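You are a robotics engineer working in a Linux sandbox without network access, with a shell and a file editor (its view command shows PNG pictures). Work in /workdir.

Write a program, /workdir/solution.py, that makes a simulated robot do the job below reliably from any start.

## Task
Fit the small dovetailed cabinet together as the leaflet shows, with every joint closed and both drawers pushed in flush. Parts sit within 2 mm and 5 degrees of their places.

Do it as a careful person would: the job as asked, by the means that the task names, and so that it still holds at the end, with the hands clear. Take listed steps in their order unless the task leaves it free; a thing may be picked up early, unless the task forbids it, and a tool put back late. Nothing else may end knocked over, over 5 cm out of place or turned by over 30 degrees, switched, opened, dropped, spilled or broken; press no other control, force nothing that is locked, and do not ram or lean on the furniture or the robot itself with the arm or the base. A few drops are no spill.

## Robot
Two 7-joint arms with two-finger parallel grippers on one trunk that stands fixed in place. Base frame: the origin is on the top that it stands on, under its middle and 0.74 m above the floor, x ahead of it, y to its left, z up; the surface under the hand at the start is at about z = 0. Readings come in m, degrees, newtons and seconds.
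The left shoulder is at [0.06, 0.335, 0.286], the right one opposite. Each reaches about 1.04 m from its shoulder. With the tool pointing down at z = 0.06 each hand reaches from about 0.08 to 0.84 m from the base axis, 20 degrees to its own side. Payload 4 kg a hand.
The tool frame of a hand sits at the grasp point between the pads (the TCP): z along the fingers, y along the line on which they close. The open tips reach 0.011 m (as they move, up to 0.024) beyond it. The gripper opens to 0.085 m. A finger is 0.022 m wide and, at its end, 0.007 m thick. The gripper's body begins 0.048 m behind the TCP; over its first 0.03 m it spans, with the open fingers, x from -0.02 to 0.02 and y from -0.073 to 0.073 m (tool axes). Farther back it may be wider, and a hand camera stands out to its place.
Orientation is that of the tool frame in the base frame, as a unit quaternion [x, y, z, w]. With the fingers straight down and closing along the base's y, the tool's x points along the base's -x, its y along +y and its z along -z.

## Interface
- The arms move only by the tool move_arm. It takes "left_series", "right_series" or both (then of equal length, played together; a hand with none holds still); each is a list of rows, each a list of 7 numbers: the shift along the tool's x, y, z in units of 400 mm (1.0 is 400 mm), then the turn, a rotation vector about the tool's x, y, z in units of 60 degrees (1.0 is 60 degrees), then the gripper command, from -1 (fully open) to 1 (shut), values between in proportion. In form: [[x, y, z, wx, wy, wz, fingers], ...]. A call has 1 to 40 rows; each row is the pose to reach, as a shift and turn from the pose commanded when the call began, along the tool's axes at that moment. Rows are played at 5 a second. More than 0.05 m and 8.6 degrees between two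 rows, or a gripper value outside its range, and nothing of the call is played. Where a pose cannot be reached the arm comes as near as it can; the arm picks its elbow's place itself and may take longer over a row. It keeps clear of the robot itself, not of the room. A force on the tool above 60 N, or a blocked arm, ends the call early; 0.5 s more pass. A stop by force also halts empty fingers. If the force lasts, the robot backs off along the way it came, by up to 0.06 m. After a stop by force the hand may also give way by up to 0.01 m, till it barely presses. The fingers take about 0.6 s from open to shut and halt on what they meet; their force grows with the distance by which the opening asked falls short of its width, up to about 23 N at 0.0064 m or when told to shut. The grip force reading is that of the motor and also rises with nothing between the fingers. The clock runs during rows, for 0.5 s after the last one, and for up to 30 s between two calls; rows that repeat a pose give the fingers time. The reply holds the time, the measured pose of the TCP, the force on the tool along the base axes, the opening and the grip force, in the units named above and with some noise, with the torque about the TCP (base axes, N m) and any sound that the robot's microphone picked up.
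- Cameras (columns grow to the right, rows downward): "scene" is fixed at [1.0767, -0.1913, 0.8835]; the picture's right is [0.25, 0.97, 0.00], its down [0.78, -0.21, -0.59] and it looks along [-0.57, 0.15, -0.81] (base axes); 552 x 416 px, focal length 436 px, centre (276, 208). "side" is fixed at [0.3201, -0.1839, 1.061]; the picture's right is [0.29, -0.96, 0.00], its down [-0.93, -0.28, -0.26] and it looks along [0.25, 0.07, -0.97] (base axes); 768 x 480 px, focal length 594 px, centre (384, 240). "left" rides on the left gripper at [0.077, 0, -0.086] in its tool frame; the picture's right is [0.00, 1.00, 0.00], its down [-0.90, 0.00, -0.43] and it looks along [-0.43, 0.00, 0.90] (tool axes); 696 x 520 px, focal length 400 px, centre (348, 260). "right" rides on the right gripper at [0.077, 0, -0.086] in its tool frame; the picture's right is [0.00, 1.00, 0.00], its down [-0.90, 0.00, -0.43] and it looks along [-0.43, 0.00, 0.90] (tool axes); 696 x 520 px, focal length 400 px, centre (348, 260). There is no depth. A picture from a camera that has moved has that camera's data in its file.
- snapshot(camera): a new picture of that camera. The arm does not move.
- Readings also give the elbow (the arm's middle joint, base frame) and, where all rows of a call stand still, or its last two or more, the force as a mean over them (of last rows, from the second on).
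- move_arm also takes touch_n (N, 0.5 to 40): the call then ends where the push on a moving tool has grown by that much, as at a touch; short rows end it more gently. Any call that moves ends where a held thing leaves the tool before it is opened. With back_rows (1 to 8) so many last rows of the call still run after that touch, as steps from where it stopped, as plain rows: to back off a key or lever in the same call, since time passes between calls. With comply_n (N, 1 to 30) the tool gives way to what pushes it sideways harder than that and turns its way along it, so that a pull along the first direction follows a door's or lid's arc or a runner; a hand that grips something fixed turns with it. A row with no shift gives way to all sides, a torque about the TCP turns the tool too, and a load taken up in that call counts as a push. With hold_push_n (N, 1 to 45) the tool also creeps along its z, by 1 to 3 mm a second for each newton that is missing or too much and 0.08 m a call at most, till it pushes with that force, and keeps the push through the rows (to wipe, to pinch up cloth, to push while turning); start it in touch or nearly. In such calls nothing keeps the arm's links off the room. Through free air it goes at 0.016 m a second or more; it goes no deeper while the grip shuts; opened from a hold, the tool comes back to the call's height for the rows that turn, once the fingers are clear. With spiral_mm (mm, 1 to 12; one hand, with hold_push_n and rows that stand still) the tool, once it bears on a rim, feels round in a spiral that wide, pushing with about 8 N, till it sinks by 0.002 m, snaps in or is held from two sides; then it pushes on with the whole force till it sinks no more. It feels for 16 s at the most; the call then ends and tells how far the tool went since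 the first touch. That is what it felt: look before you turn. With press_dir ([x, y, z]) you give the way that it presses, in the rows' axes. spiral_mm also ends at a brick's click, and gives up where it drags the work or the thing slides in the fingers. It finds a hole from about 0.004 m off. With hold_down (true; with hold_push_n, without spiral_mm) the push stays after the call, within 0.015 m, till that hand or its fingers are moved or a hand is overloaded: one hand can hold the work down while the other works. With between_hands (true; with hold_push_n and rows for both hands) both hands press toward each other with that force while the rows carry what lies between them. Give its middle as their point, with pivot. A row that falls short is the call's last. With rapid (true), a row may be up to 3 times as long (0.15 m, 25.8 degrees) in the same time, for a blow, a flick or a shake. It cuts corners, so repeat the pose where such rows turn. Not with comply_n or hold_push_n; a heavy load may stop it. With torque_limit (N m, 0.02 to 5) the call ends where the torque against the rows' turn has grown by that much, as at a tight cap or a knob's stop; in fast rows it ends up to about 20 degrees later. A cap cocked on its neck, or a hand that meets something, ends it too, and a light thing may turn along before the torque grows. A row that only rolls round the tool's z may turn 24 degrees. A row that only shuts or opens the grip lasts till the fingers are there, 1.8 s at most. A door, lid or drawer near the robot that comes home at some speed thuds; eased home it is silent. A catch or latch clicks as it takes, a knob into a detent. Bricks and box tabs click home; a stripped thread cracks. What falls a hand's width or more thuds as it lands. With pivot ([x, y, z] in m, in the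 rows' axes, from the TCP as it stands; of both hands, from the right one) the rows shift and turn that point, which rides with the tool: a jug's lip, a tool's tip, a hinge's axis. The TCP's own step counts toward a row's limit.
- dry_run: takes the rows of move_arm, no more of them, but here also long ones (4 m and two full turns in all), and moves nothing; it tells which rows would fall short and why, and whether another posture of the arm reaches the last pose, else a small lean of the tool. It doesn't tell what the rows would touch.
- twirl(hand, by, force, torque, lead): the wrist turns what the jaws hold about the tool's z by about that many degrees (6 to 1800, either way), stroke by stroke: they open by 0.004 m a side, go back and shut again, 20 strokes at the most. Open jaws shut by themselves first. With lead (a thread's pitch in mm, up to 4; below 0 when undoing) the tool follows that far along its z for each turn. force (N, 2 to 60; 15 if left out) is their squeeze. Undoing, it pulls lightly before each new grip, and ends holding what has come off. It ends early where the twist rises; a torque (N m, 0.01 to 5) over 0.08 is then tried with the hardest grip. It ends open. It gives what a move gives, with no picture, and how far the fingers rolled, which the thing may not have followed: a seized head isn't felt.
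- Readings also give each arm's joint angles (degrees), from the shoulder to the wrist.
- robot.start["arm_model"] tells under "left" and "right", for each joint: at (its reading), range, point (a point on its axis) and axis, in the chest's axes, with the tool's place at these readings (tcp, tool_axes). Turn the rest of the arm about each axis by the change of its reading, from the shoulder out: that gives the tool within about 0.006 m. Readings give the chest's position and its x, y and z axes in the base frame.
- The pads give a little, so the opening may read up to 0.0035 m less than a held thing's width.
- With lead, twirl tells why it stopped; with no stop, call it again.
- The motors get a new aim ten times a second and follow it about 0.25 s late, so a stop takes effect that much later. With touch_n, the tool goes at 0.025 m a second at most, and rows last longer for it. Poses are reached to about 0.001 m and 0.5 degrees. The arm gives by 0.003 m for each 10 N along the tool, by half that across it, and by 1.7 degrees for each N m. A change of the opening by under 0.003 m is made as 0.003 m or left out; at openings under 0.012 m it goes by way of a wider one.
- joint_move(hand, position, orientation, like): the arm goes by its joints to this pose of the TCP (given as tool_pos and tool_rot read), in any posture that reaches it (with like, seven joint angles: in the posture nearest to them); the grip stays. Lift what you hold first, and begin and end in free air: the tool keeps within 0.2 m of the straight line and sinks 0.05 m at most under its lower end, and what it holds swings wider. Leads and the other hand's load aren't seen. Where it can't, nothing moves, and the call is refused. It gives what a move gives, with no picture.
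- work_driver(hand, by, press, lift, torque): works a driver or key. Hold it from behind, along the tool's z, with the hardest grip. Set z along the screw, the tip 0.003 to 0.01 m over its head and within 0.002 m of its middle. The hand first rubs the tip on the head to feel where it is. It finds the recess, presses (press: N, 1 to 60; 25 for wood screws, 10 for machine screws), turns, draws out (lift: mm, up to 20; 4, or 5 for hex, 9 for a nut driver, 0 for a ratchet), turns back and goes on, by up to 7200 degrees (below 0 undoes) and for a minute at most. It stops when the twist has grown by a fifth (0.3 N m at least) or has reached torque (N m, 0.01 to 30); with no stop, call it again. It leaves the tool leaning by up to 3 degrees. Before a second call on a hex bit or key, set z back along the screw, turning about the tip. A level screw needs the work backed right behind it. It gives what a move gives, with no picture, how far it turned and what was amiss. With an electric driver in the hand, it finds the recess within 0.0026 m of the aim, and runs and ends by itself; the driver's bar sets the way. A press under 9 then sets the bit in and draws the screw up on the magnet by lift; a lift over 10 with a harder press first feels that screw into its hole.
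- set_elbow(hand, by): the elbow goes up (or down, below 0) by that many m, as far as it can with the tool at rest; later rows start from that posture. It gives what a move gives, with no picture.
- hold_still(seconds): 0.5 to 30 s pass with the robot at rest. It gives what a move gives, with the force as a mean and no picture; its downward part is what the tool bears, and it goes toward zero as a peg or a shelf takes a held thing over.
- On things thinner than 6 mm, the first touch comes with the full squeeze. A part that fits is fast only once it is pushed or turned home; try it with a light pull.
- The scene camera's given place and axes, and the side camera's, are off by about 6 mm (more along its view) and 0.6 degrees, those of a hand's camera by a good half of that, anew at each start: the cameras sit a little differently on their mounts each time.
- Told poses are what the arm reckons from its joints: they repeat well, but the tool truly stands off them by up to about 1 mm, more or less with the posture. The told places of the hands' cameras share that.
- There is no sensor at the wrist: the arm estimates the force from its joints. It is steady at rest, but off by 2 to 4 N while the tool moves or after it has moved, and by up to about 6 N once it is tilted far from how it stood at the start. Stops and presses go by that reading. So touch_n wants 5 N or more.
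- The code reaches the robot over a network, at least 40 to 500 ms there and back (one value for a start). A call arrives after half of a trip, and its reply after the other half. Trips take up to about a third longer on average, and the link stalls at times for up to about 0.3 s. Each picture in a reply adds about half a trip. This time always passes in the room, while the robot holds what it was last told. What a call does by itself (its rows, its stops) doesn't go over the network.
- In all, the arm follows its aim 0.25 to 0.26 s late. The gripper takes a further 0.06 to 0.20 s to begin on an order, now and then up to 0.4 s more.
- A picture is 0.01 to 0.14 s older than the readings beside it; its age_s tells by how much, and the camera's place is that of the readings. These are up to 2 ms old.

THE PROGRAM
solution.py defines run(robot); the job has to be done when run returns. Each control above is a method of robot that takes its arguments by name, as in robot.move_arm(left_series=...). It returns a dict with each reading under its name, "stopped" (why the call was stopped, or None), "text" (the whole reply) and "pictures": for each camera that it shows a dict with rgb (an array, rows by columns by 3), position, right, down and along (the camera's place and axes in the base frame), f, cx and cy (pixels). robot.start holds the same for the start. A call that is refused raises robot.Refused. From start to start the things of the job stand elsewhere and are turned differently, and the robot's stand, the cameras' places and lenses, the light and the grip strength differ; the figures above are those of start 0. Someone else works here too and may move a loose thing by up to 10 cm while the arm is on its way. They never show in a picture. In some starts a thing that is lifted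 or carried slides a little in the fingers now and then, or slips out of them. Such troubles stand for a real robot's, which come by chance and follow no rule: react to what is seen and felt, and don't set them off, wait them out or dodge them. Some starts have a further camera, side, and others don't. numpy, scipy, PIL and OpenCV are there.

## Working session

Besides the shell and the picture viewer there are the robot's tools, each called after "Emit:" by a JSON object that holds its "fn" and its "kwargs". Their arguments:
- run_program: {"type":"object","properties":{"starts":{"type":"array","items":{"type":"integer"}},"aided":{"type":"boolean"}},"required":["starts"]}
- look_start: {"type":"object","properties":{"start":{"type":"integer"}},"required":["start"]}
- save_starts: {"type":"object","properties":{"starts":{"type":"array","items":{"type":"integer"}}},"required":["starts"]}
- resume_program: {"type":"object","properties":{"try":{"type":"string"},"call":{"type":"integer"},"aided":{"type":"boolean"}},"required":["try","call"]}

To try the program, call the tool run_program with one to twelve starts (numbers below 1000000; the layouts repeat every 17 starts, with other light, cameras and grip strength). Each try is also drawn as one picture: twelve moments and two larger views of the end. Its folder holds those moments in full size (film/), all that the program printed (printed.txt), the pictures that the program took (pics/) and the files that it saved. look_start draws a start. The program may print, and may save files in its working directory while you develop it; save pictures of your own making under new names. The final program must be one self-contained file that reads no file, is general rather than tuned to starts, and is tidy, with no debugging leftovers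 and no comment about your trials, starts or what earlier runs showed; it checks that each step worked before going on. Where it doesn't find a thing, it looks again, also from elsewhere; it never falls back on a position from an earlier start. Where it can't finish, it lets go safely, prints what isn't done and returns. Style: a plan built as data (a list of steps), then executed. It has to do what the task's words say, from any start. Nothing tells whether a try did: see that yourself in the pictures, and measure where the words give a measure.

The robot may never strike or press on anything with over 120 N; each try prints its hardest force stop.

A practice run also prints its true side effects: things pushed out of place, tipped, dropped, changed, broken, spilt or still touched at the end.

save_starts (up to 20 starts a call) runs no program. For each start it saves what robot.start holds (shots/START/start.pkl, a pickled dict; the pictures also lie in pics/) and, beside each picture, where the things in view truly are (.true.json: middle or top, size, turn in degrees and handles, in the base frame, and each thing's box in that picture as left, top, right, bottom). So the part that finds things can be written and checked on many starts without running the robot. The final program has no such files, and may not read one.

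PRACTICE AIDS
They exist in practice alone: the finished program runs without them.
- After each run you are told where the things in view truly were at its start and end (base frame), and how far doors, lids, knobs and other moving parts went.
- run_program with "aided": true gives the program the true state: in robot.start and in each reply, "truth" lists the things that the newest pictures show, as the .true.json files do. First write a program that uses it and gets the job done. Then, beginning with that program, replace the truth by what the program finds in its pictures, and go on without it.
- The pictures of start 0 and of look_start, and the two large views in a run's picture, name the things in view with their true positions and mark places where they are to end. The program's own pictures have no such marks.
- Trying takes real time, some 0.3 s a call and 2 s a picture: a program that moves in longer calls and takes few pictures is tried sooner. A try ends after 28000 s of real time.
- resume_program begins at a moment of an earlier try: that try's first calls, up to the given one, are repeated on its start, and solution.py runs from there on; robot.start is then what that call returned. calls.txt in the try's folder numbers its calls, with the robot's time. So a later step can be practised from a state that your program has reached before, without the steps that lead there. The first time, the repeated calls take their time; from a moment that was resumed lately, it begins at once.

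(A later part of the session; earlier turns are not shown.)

View /workdir/pics/v.png

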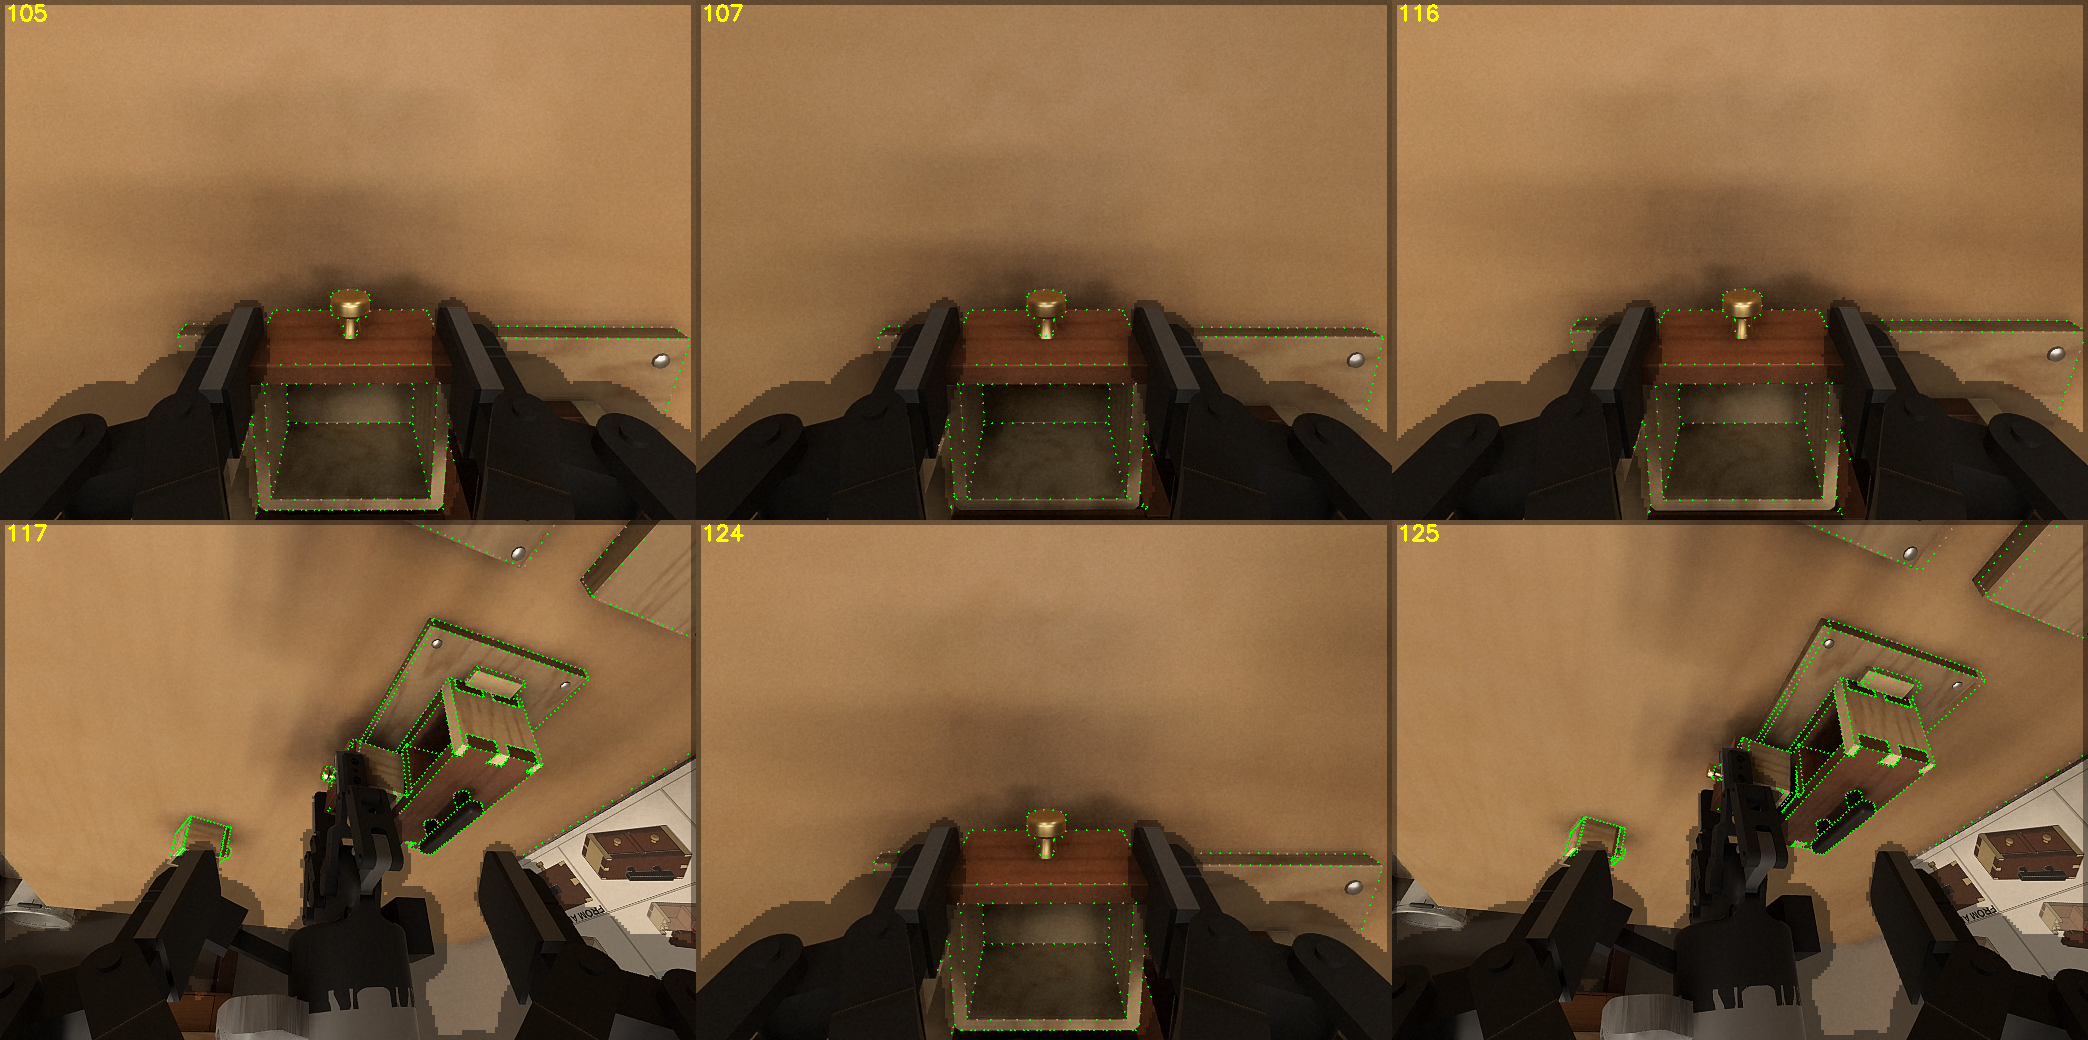

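```bash
cd /workdir && wc -l src/*.py && cat build.sh && cat src/a_shapes.py src/b_vision.py
```

```text
   361 src/a_shapes.py
   418 src/b_vision.py
   400 src/c_arms.py
   272 src/d_cell.py
   161 src/e_grasps.py
   205 src/f_joints.py
   397 src/g_job.py
  2214 total
#!/bin/bash
cd /workdir
if [ "$1" = final ]; then cat src/[a-z]_*.py > solution.py; else cat src/[a-z]_*.py dev/hook.py > solution.py; fi
python3 -m py_compile solution.py
"""Fit the dovetailed cabinet together with two arms and their hand cameras.

Lengths are in mm, angles in degrees, forces in N and poses are 4 x 4 matrices in the base frame.
The cabinet's own axes are x along its length, y toward its back and z up.
"""
import contextlib
import copy
import functools
import itertools
from collections import Counter, namedtuple

import cv2
import numpy as np
from numpy.linalg import inv, norm
from scipy.sparse.csgraph import dijkstra
from scipy.spatial import cKDTree
from scipy.spatial.transform import Rotation


class Trouble(Exception):
    """An action could not be done or did not have its effect."""


class Refusal(Trouble):
    """The robot would not begin a move."""


def first(candidates):
    """The first candidate that is something, or None."""
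    return next(filter(None, candidates), None)


# ---------------------------------------------------------------------------------- poses

X, Y, Z = np.eye(3)


def frame(position, axes=np.eye(3)):
    result = np.zeros(np.broadcast_shapes(np.shape(position)[:-1], np.shape(axes)[:-2]) + (4, 4))
    result[..., :3, :3], result[..., :3, 3], result[..., 3, 3] = axes, position, 1
    return result


def pose(x=0., y=0., z=0., rx=0., ry=0., rz=0.):
    return frame((x, y, z), Rotation.from_rotvec((rx, ry, rz), degrees=True).as_matrix())


def twist(motion):
    """The six numbers that pose() turns into this motion."""
    return np.r_[motion[:3, 3], Rotation.from_matrix(motion[:3, :3]).as_rotvec(degrees=True)]


def gap(one, other):
    """Distance and angle between two poses."""
    change = twist(inv(one) @ other)
    return norm(change[:3]), norm(change[3:])


def carry(motion, points):
    return points @ np.swapaxes(motion[..., :3, :3], -1, -2) + motion[..., None, :3, 3]


def unit(vectors):
    return vectors / np.maximum(norm(vectors, axis=-1, keepdims=True), 1e-9)


def spin(axis, angles):
    """Rotations about a coordinate axis by angles in radians."""
    i, j = (axis + 1) % 3, (axis + 2) % 3
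    result = np.zeros(np.shape(angles) + (3, 3))
    result[..., axis, axis] = 1
    result[..., i, i] = result[..., j, j] = np.cos(angles)
    result[..., j, i], result[..., i, j] = np.sin(angles), -np.sin(angles)
    return result


def rigid(axes):
    return Rotation.from_matrix(axes).as_matrix()


def heading_of(direction):
    return np.degrees(np.arctan2(direction[1], direction[0]))


HALF_TURNS = [pose(), pose(rz=180), pose(rx=180), pose(ry=180)]


# --------------------------------------------------------------------------------- shapes

TABLE, WALNUT, MAPLE, CHERRY, BLACK, OAK, PAPER, OTHER = range(8)


class Prism:
    """A convex solid through some outlines, each given with its level along one axis."""

    def __init__(self, sections, material, axis=2, rounded=False):
        count, bands = len(sections[0][1]), len(sections) - 1
        self.corners = np.vstack([np.insert(np.array(outline, float), axis, level, axis=1) for level, outline in sections])
        self.material, self.rounded, self.faces, self.edges = material, rounded, [], []
        for base, i in itertools.product(range(0, bands * count, count), range(count)):
            a, b = base + i, base + (i + 1) % count
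            self.faces.append([a, b, b + count, a + count])
            self.edges += [(a, b, a, a - count if base else -2), (b, b + count, a, b)]
        self.edges += [(a + count, b + count, a, -1) for a, b, *_ in self.faces[-count:]]
        self.faces += [list(range(count)), list(range(-count, 0))]
        a, b, c = self.corners[[face[:3] for face in self.faces]].transpose(1, 0, 2)
        normals = unit(np.cross(b - a, c - a))
        normals *= np.sign((normals * (a - self.corners.mean(0))).sum(1))[:, None]
        self.planes = np.c_[normals, (normals * a).sum(1)]

    def edge_samples(self, step):
        """For each sample its place, the stretch of edge that it stands for, and the normals on either side."""
        for number, (a, b, one, other) in enumerate(self.edges):
            start, whole = self.corners[a], self.corners[b] - self.corners[a]
            count = int(max(norm(whole) / step + 1, 0 if self.rounded else min(norm(whole), 4)))
            for share in (np.arange(count) + 0.5) / count:
                yield (start + share * whole, whole / count, self.planes[one, :3], self.planes[other, :3]), number

    def face_samples(self, step):
        for index, face in enumerate(self.faces):
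            corners, normal = self.corners[face], self.planes[index, :3]
            axes = np.array([unit(corners[1] - corners[0]), np.cross(normal, unit(corners[1] - corners[0]))])
            others = np.delete(self.planes, index, axis=0)
            for offset in itertools.product(*(spaced(size - 2, step) for size in np.ptp(corners @ axes.T, axis=0))):
                point = corners.mean(0) + offset @ axes
                if (others[:, :3] @ point < others[:, 3] - 0.1).all():
                    yield point, normal


def spaced(length, step):
    count = max(1, int(length / step) + 1)
    return (np.arange(count) - (count - 1) / 2) * step


def drawn_out(outline, levels, material, **options):
    return Prism([(level, outline) for level in levels], material, **options)


def block(xs, ys, zs, material):
    return drawn_out([(xs[0], ys[0]), (xs[1], ys[0]), (xs[1], ys[1]), (xs[0], ys[1])], zs, material)


def circle(u, v, radius):
    return [(u + radius * np.cos(a), v + radius * np.sin(a)) for a in np.radians(np.arange(15, 360, 30))]


def both(half):
    return -half, half


class Shape:
    """Prisms joined into one body, with sample points on its creases and on its faces."""

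    def __init__(self, prisms, step=2., boxes=None):
        most = max(len(prism.planes) for prism in prisms)
        self.planes = np.array([np.resize(prism.planes, (most, 4)) for prism in prisms])
        self.boxes = np.array(boxes or [(prism.corners.min(0), prism.corners.max(0)) for prism in prisms])
        self.corners = np.vstack([prism.corners for prism in prisms])
        self.low, self.high = self.boxes[:, 0].min(0), self.boxes[:, 1].max(0)
        self.materials = np.array([prism.material for prism in prisms])

        edges = [(sample, number * len(prisms) + index, prism.rounded)
                 for index, prism in enumerate(prisms) for sample, number in prism.edge_samples(step)]
        samples, line, rounded = (np.array(values) for values in zip(*edges))
        point, stretch, one, other = samples.transpose(1, 0, 2)
        along = unit(stretch)
        ring = np.array([self.material_at(point + 0.1 * (np.cos(a) * one + np.sin(a) * np.cross(along, one)))
                         for a in np.radians(np.arange(22.5, 360, 45))])
        air = (ring < 0).sum(0)
        flat = (air == 4) & ((ring == ring.max(0)).sum(0) == 4) & ~rounded
        keep = (air > 0) & (air < 8) & ~flat
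        self.edge, self.stretch, self.line, self.rounded = point[keep], stretch[keep], line[keep], rounded[keep]
        self.flanks = np.stack([one, other], axis=1)[keep]

        faces = [(sample, prism.material) for prism in prisms for sample in prism.face_samples(2 * step)]
        point, normal = np.array([sample for sample, _ in faces]).transpose(1, 0, 2)
        keep = self.material_at(point + 0.01 * normal) < 0
        self.face, self.facing = point[keep], normal[keep]
        self.material = np.array([material for _, material in faces])[keep]

    def material_at(self, points):
        inside = (np.einsum('spi,ni->nsp', self.planes[..., :3], points) < self.planes[..., 3]).all(2)
        return np.where(inside, self.materials, -1).max(1)

    def hides(self, points, eye):
        """Which points the body hides from an eye, all in its own frame."""
        rays, centre = eye - points, (self.low + self.high) / 2
        share = (((centre - points) * rays).sum(1) / (rays * rays).sum(1)).clip(0, 1)
        near = norm(points + share[:, None] * rays - centre, axis=1) < norm(self.high - centre)
        normals, offsets = self.planes[..., :3], self.planes[..., 3] - 0.05
        heights = offsets - np.einsum('spi,ni->nsp', normals, points[near])
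        slopes = normals @ eye - offsets + heights + 1e-9
        enter = np.where(slopes < 0, heights / slopes, 0).max(2).clip(0, None)
        leave = np.where(slopes > 0, heights / slopes, 1).min(2).clip(None, 1)
        near[near] = (leave - enter > 1e-4).any(1)
        return near


class Wires:
    """Bare edges that show from wherever the x axis points."""

    def __init__(self, lines, count=10):
        self.line = np.repeat(np.arange(len(lines)), count)
        self.stretch = (lines[self.line, 1] - lines[self.line, 0]) / count
        self.edge = lines[self.line, 0] + self.stretch * (np.arange(len(self.line))[:, None] % count + 0.5)
        self.rounded, self.flanks = self.line < 0, np.tile(X, (len(self.line), 2, 1))
        self.low, self.high = self.edge.min(0), self.edge.max(0)

    @staticmethod
    def hides(points, eye):
        return np.zeros(len(points), bool)


def fingers():
    """The sharp edges of the fully open fingers in the tool frame: those of the metal's side, and two of the pad."""
    lines = np.array([[(11, y, -25), (11, y, 6)] for y in (44.14, 49.16)] + [[(11, 44.8, z), (11, 48.5, z)] for z in (-27, 7)]
                     + [[(-11, 42.6, -25), (-11, 42.6, 2)], [(-6, 42.6, 10.48), (8, 42.6, 10.48)]])
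    return np.vstack([lines, lines * (1, -1, 1)])


def board(groove_floor):
    """Bottom or top: a walnut board with two tails at each end and a groove that stops short of the back."""
    prisms = [block(both(4.55), (19.55, 30), both(5), WALNUT), block(both(4.55), (-30, 19.55), groove_floor, WALNUT)]
    for sx in both(1):
        prisms.append(block((sx * 4.55, sx * 59.6), both(30), both(5), WALNUT))
        for sy in both(1):
            tail = np.array([(59.6, 6.05), (70, 4.25), (70, 25.75), (59.6, 24.05)]) * (sx, sy)
            prisms.append(drawn_out(tail, both(5), WALNUT))
    return prisms


def holes(y, top):
    return [drawn_out(circle(x, y, 3.5), (top - 1, top + 0.02), OTHER) for x in both(22)]


def side():
    prisms = [block(both(5), (-30, 19.45), both(19.9), MAPLE), block(both(5), (24.1, 30), both(19.9), MAPLE),
              block((-0.9, 5), (19.45, 24.1), both(19.9), MAPLE)]
    for heights in ((19.9, 29.65), (-29.65, -19.9)):
        prisms.append(drawn_out([(-5, -5.45), (5, -3.8), (5, 3.8), (-5, 5.45)], heights, MAPLE))
        prisms += [drawn_out([(-5, s * 24.6), (5, s * 26.1), (5, s * 30), (-5, s * 30)], heights, MAPLE) for s in both(1)]
    return prisms


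def drawer():
    prisms = [block(both(27.55), (-18, -12.15), both(19.5), CHERRY), block(both(23.55), (26.3, 30), both(19.5), MAPLE),
              block(both(23.55), (-12.15, 26.3), (-19.5, -18), MAPLE), block(both(23.55), (-12.15, 26.3), (-18, -15.5), OTHER),
              drawn_out(circle(0, 0, 6.1), (-30.4, -25), OTHER, axis=1, rounded=True),
              drawn_out(circle(0, 0, 2.3), (-25, -18), OTHER, axis=1, rounded=True)]
    for s in both(1):
        wall = [(s * 27.25, -12.15), (s * 27.25, 29), (s * 26.25, 30), (s * 23.55, 30), (s * 23.55, -12.15)]
        prisms.append(drawn_out(wall, both(19.5), MAPLE))
    return prisms


def handle():
    def section(radius):
        centres = [(3, 11.5), (-3, 11.5), (-3, 7.5), (3, 7.5)]
        return [(y + radius * np.cos(a), z + radius * np.sin(a)) for quarter, (y, z) in enumerate(centres)
                for a in np.radians(90 * quarter + np.array([0, 30, 60, 90]))]

    ends = [(-36, 0.3), (-35.6, 1.5), (-34.5, 2.6), (-33, 3)]
    prisms = [Prism([(x, section(radius)) for x, radius in ends + [(-x, radius) for x, radius in ends[::-1]]],
                    BLACK, axis=0, rounded=True)]
    for x in both(22):
        prisms += [Prism([(-7.3, circle(x, 0, 5.55)), (4.5, circle(x, 0, 4.5))], BLACK, rounded=True),
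                   drawn_out(circle(x, 0, 2.9), (-14.5, -7.3), MAPLE, rounded=True)]
    return prisms


def jig():
    stops = [block((s * 71.3, s * 84.6), both(18.2), (9, 15), MAPLE) for s in both(1)]
    return stops + [block(both(100.5), both(60.5), (0, 9), OAK), block(both(42.3), (31.3, 44.6), (9, 15), MAPLE)]


def leaflet():
    return [drawn_out([(-96.5, 0), (-94.5, 0), (59, 265), (57, 265)], both(210), PAPER, axis=0)]


SHAPES = {
    'fingers': Wires(fingers()),
    'jig': Shape(jig()),
    'wide rack': Shape([block(both(80), both(42), (0, 18), OAK)]),
    'long rack': Shape([block(both(80), (-64, 20), (0, 18), OAK)] + holes(-44, 18)),
    'leaflet': Shape(leaflet(), step=6., boxes=[[(-210, -97 + 0.58 * z, 0), (210, 97, z + 15)] for z in range(0, 265, 15)]),
    'wall': Shape([block(both(2000), (0, 500), both(2000), OTHER)], step=2000.),
    'bottom': Shape(board((-5, 1.65))),
    'side': Shape(side()),
    'back panel': Shape([block(both(63.5), both(1.9), both(19.85), CHERRY)]),
    'divider': Shape([block(both(3.85), both(24.3), both(22.8), CHERRY)]),
    'top': Shape(board((-1.65, 5)) + holes(0, 5)),
    'handle': Shape(handle()),
    'drawer': Shape(drawer()),
}


Mouth = namedtuple('Mouth', 'frame size beside contrast')
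Mouth.__doc__ = """Where a groove comes out of a face: a frame with z outward, the half size of a patch there,
where wood lies beside it, and by how much the two differ at least."""

MOUTHS = {
    'top': [Mouth(pose(y=-30, z=-3.2, rx=90), (2.5, 0.4), ((-10, 0), (10, 0)), 0.2)],
    'side': [Mouth(pose(ry=turn) @ pose(s * 3, 21.6, 19.9), (0.9, 1), ((-s * 5.5, 0), (0, -6)), 0.45) for s, turn in ((-1, 0), (1, 180))],
}


class Thing:
    """Something on the table. Its rest is a pose in which it lies level, wherever that is, or None if it lies askew.

    It may stand in a fixture. A fitted part has a home in the cabinet, and the jig as its fixture unless it is crooked.
    A doubtful thing may have been moved, a lost one has been, and of one that is not oriented it is not known yet
    which way its groove runs.
    """

    def __init__(self, kind, at, rest=np.eye(4)):
        self.kind, self.shape, self.pose, self.rest = kind, SHAPES[kind], at, rest
        self.fixture = self.home = self.origin = None
        self.doubtful, self.lost, self.oriented = False, False, kind not in MOUTHS

    def lose(self):
        self.doubtful, self.lost, self.oriented = True, True, self.kind not in MOUTHS
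        self.rest = self.fixture = self.home = None

    @property
    def centre(self):
        return self.pose[:3, 3]

    def surrounds(self, point):
        local = carry(inv(self.pose), point)
        return ((local > self.shape.boxes[:, 0].min(0) - 3) & (local < self.shape.boxes[:, 1].max(0) + 3)).all()
< truncated lines 344-536 >
...h + 1.01, 0.5)
        profile = 0
        for aside in range(-2, 3):
            spots = (pixels + aside * normals[:, ::-1] * (1, -1))[:, None] + steps[:, None] * normals[:, None]
            profile = profile + cv2.remap(self.light, spots.astype(np.float32), None, cv2.INTER_CUBIC) / 5
        shade = 255 * profile.clip(0, None) ** (1 / 2.2)
        slope, strength = (norm(values[:, 2:] - values[:, :-2], axis=2) for values in (profile, shade))
        steps, rows = steps[1:-1], np.arange(len(pixels))
        peak = np.pad((slope[:, 1:-1] >= slope[:, :-2]) & (slope[:, 1:-1] > slope[:, 2:]), ((0, 0), (1, 1)))
        merit = peak * np.sqrt(strength) * np.exp(-(steps / reach) ** 2)
        best = merit.argmax(1).clip(1, len(steps) - 2)
        before, at, after = (slope[rows, best + k] for k in (-1, 0, 1))
        offset = steps[best] + 0.25 * (before - after) / np.minimum(before - 2 * at + after, -1e-9)
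        found = merit.max(1) > 0
        return offset * found, strength[rows, best] * found


def crowded(pixels, normals):
    """Which samples have a different edge so close beside them that the two blur together."""
    pairs = cKDTree(pixels).query_pairs(4., output_type='ndarray').T
    result = np.zeros(len(pixels), bool)
    for one, other in (pairs, pairs[::-1]):
        across = abs(((pixels[other] - pixels[one]) * normals[one]).sum(1))
        result[one[(across > 0.3) & (across < 3.2) & (abs((normals[one] * normals[other]).sum(1)) > 0.7)]] = True
    return result


def fit(views, groups, scenery, reaches=(8, 5, 3, 2, 2)):
    """Move the groups till the things' edges lie on the edges in the views."""
    things = list(dict.fromkeys(thing for group in groups for thing in group.things))
    blockers = list(dict.fromkeys(things + list(scenery)))
    spreads = [value for group in groups for value in group.spread]
    prior, total = 1 / np.square(spreads), np.zeros(len(spreads))
    for count, reach in enumerate(reaches):
        if count % 2 == 0:
            sight = {(view, thing): view.edges_in_sight(thing, blockers) for view in views for thing in things}
        parts = [part for view in views for part in edge_equations(view, things, sight, groups, reach)]
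        if not parts:
            return
        slopes, offsets, trust = (np.concatenate(values) for values in zip(*parts))
        change = np.zeros(len(total))
        for softness in np.linspace(reach, max(reach / 5, 0.35), 8):
            weighted = slopes.T * trust / (1 + ((offsets - slopes @ change) / softness) ** 2)
            change = np.linalg.solve(weighted @ slopes + np.diag(prior), weighted @ offsets - prior * total)
        total += change
        for index, group in enumerate(groups):
            motion = group.frame @ pose(*change[6 * index:6 * index + 6]) @ inv(group.frame)
            for thing in group.things:
                thing.pose = motion @ thing.pose


def edge_equations(view, things, sight, groups, reach):
    """How each unknown moves each edge sample along its normal, how far it should move, and its weight."""
    shown = [thing for thing in things if len(sight[view, thing])]
    if not shown:
        return
    owner = np.repeat(np.arange(len(shown)), [len(sight[view, thing]) for thing in shown])
    points, pixels, normals, weights = (np.concatenate(values) for values in
                                        zip(*(view.outline(thing, sight[view, thing]) for thing in shown)))
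    offsets, strength = view.nearest_edges(pixels, normals, reach)
    local = view.project(points)[1]
    pull = np.c_[normals, -(normals * local[:, :2]).sum(1) / local[:, 2]] * view.focal / local[:, 2:]
    columns = []
    for group in groups:
        member = np.array([thing in group.things for thing in shown])[owner, None]
        push = member * (pull @ view.pose[:3, :3].T @ group.frame[:3, :3])
        columns += [push, np.radians(np.cross(carry(inv(group.frame), points), push))]
    trust = 12 * weights * ((strength - 3) / 12).clip(0, 1) * np.where(crowded(pixels, normals), 0.1, 1)
    yield np.hstack(columns), offsets, trust


def placings(places):
    """Poses from rows of x, y, z, two tilts and a heading."""
    angles = np.radians(places[..., 3:])
    return frame(places[..., :3], spin(2, angles[..., 2]) @ spin(0, angles[..., 0]) @ spin(1, angles[..., 1]))


class Pattern:
    """The colours that some things show from above, in a level frame at their most telling patch."""

    def __init__(self, *things):
        points, normals, materials = (np.concatenate(values) for values in zip(*(
            (carry(thing.pose, thing.shape.face), thing.shape.facing @ thing.pose[:3, :3].T, thing.shape.material)
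            for thing in things)))
        up = (normals[:, 2] > 0.45) & (materials != OTHER)
        for thing in things:
            up[up] = ~thing.hides(points[up], 5000 * Z)
        points, normals, materials = points[up], normals[up], materials[up]
        self.key = next(material for material in (PAPER, WALNUT, CHERRY, BLACK, MAPLE) if material in materials)
        patch, slope = points[materials == self.key], unit(normals[materials == self.key].mean(0))
        anchor = patch[norm(patch - patch.mean(0), axis=1).argmin()]
        self.height, self.size = anchor[2], np.sqrt(np.linalg.eigvalsh(np.cov(patch.T)).clip(1, None))[1:]
        random, count = np.random.default_rng(0), int(50 + self.size[0])
        around = patch[random.integers(len(patch), size=5000)] + random.normal(0, 4 + self.size[0] / 8, (5000, 3))
        around -= np.outer((around - anchor) @ slope, slope)
        self.border = around[cKDTree(patch).query(around)[0] > 5 + self.size[0] / 15][:count] - anchor
        self.patches = [(material, random.permutation(points[materials == material])[:count] - anchor)
                        for material in set(materials.tolist())]
        self.things, self.offset = things, frame(-anchor)

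    def match(self, views, places):
        """How well the pictures have the pattern at each place, from 0 to 1."""
        poses, score = placings(places), 1
        for material, points in self.patches + [(None, self.border)]:
            points, agreed, shown = carry(poses, points), 0, 0
            for view in views:
                pixels = view.project(points)[0]
                alike = view.pick(view.likeness[self.key if material is None else material], pixels)
                free = view.pick(view.free, pixels)
                agreed, shown = agreed + free * (1 - alike if material is None else alike), shown + free
            share = np.where(shown, agreed / np.maximum(shown, 1), 0.03).sum(1) / np.where(shown, 1, 0.2).sum(1)
            score = score * share ** (1 if material in (None, self.key) else 0.5)
        return score

    def seeds(self, view, scenery, pitch, lift):
        """Points so far over the pattern's height where the picture has its telling colour."""
        rays = view.rays(*np.nonzero((view.likeness[self.key] > 0.35) & view.free)[::-1])
        rays = rays[rays[:, 2] < -0.28]
        points = view.pose[:3, 3] + rays * ((self.height + lift - view.pose[2, 3]) / rays[:, 2:])
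        points = points[np.unique(np.round(points[:, :2] / pitch), axis=0, return_index=True)[1]]
        return points[view.sees(points, scenery) & (norm(points, axis=1) < 1150)]

    def guesses(self, views, scenery, askew=False, count=5):
        """The things as they would stand at the best few distinct places: flat on the table, or else askew."""
        random, pitch = np.random.default_rng(0), max(2.5, self.size[0] / 4)
        seeds = np.vstack([self.seeds(view, scenery, pitch, lift) for view in views for lift in range(0, 1 + 72 * askew, 6)])
        for view in views if askew else ():
            seeds = seeds[view.pick(view.likeness[self.key] * view.free, view.project(seeds)[0]) > 0.2]
            seeds = seeds[view.sees(seeds - 3 * Z, scenery)]
        seeds = random.permutation(seeds)[:2000]
        headings = np.arange(0, 360, 15) + random.uniform(0, 15, (len(seeds), 1))
        places = np.c_[np.repeat(seeds, 24, axis=0), random.normal(0, 16 * askew, (headings.size, 2)), headings.ravel()]
        scores, scatter = self.match(views, places), (pitch, pitch, pitch * askew, 8 * askew, 8 * askew, 7)
        for _ in range(count):
            if scores.max(initial=0) < 0.05:
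                return
            best = places[scores.argmax()]
            scores[(norm((places - best)[:, :3], axis=1) < 3 * pitch + self.size[1] / 2)
                   & (np.cos(np.radians(places[:, 5] - best[5])) > 0.8)] = 0
            for scale in np.repeat((1.5, 1, 0.6, 0.35, 0.2), 1 + askew):
                tries = best + scale * random.normal(0, scatter, (200, 6))
                best = tries[self.match(views, tries).argsort()[-8:]].mean(0)
            yield [Thing(thing.kind, placings(best) @ self.offset @ thing.pose, None if askew else thing.pose) for thing in self.things]


def edge_evidence(views, things, scenery):
    """How many of the things' edges the pictures confirm, and how many are in sight."""
    blockers, confirmed, shown = list(dict.fromkeys(things + scenery)), 0, 0.5
    for view, thing in itertools.product(views, things):
        if len(index := view.edges_in_sight(thing, blockers)):
            _, pixels, normals, weights = view.outline(thing, index)
            offsets, strength = view.nearest_edges(pixels, normals, 2)
            confirmed += weights @ (((strength - 3) / 6).clip(0, 1) * np.exp(-(offsets / 1.2) ** 2))
            shown += weights.sum()
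    return confirmed, shown


def edge_grade(views, things, scenery):
    return np.divide(*edge_evidence(views, things, scenery))


def hunt(views, thing, poses, spread, scenery, count=8, pivot=None):
    """Put the thing at the one of many poses that the views confirm best once it is fitted; returns that grade.

    Of poses that look alike, the one nearest to where the thing was wins.
    """
    def remoteness(at):
        return 0.004 * norm(carry(at, landmarks) - was, axis=-1).mean(-1)

    landmarks = np.array([thing.shape.low, thing.shape.high, thing.shape.low * (1, -1, 1)])
    was = carry(thing.pose, landmarks)
    scores = np.concatenate([sum(view.rough_match(thing.shape, batch) for view in views)
                             for batch in np.array_split(poses, len(poses) // 1000 + 1)]) - remoteness(poses)
    corners, found = carry(poses, landmarks), []
    for _ in range(count):
        best = scores.argmax()
        scores[abs(corners - corners[best]).max((1, 2)) < 3] = -np.inf
        thing.pose = poses[best]
        fit(views, [Group([thing], frame(thing.centre) if pivot is None else pivot, spread)], scenery)
        found.append((edge_grade(views, [thing], scenery), thing.pose))
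    grade, thing.pose = max(found, key=lambda entry: entry[0] - remoteness(entry[1]))
    return grade


def tilt_to_fit(views, thing, grade, scenery):
    """Let a thing lie askew if the views confirm that clearly better than its grade so far; returns the grade then."""
    level = thing.pose
    fit(views, [Group([thing], frame(thing.centre), (4, 4, 3, 8, 8, 5))], scenery, (8, 5, 3, 2, 2))
    if (askew := edge_grade(views, [thing], scenery)) > grade + 0.1:
        thing.rest = None
        return askew
    thing.pose = level
    return grade


def mouth_contrast(view, at, mouth, scenery):
    """How clearly there is a groove's mouth at this pose, where 1 or more is sure; None if that place does not show."""
    patch, colours = np.array(list(itertools.product((-1, 0, 1), repeat=2))) * mouth.size, []
    if unit(view.pose[:3, 3] - at[:3, 3]) @ at[:3, 2] < 0.45:
        return None
    for middle in ((0, 0), *mouth.beside):
        points = carry(at, np.insert(patch + middle, 2, 0, axis=1))
        if not view.sees(points + 0.3 * at[:3, 2], scenery).all():
            return None
        pixels = view.project(points)[0][None].astype(np.float32)
        colours.append(np.log(cv2.remap(view.light, pixels, None, cv2.INTER_LINEAR).mean((0, 1)) ** (1 / 2.2) + 0.08))
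    red, green, _ = (np.array(colours[1:]) - colours[0]).T
    return np.hypot(green, 2.5 * (green - red)).min() / mouth.contrast


def colour_grade(views, things, scenery):
    """How well the things' upward faces have their colours, material by material, and how much around them is table."""
    blockers, own, around = list(dict.fromkeys(things + scenery)), [], []
    ring = things[0].centre * (1, 1, 0) + np.insert(circle(0, 0, norm(things[0].shape.high) + 15), 2, 0, axis=1)
    for view in views:
        alike = view.likeness.transpose(1, 2, 0)
        around += list(view.pick(alike, view.project(ring[view.sees(ring, blockers)])[0])[:, [TABLE, OAK]].max(1))
        for thing in things:
            up = (thing.shape.facing @ thing.pose[2, :3] > 0.45) & (thing.shape.material != OTHER)
            up[up] = view.sees(carry(thing.pose, thing.shape.face[up]), blockers)
            pixels, materials = view.project(carry(thing.pose, thing.shape.face[up]))[0], thing.shape.material[up]
            own += zip(materials, view.pick(alike, pixels)[np.arange(len(pixels)), materials])
    materials, likeness = np.reshape(own, (-1, 2)).T
    counts, sums = (np.bincount(materials.astype(int), weights, OTHER) for weights in (None, likeness))
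    return (np.exp(np.average(np.log((sums + 1) / (counts + 2)), weights=counts.clip(1e-6, 40))),
            (sum(around) + 0.5) / (len(around) + 1))


Find = namedtuple('Find', 'support grade things')
Find.__doc__ = """Things as pictures seem to show them: by how many more edges speak for it than against, and by what share."""


def finds(patterns, views, scenery, askew=False, spread=(8, 8, 4, .5, .5, 5)):
    """Each way in which one of the patterns might be in the views."""
    def judged(things):
        (confirmed, shown), (own, around) = edge_evidence(views, things, scenery), colour_grade(views, things, scenery)
        confirmed *= min(1, own / 0.7) * min(1, around / 0.4) * (things[0].overlap(scenery) < 0.35)
        return Find(confirmed - 0.4 * shown, confirmed / shown, [copy.copy(thing) for thing in things])

    shakes = placings(np.random.default_rng(0).normal(0, (2.5, 2.5, 2.5, 5, 5, 5), (2000, 6)))
    for pattern in patterns:
        for things in pattern.guesses(views, scenery, askew):
            if askew:
                hunt(views, things[0], things[0].pose @ shakes, (3, 3, 3, 5, 5, 5), scenery, count=2)
                yield judged(things)
            elif not any(other.surrounds(things[0].centre) for other in scenery):
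                for reaches in ((4, 3, 2), (14, 10, 6, 3, 2)):
                    fit(views, [Group(things, frame(things[0].centre), spread)], scenery, reaches)
                    yield judged(things)


def best_of(candidates, least=0.6):
    """The things of the best supported find that has at least this grade, or None."""
    best = max((find for find in candidates if find.grade > least), key=lambda find: find.support, default=None)
    return best and best.things
```

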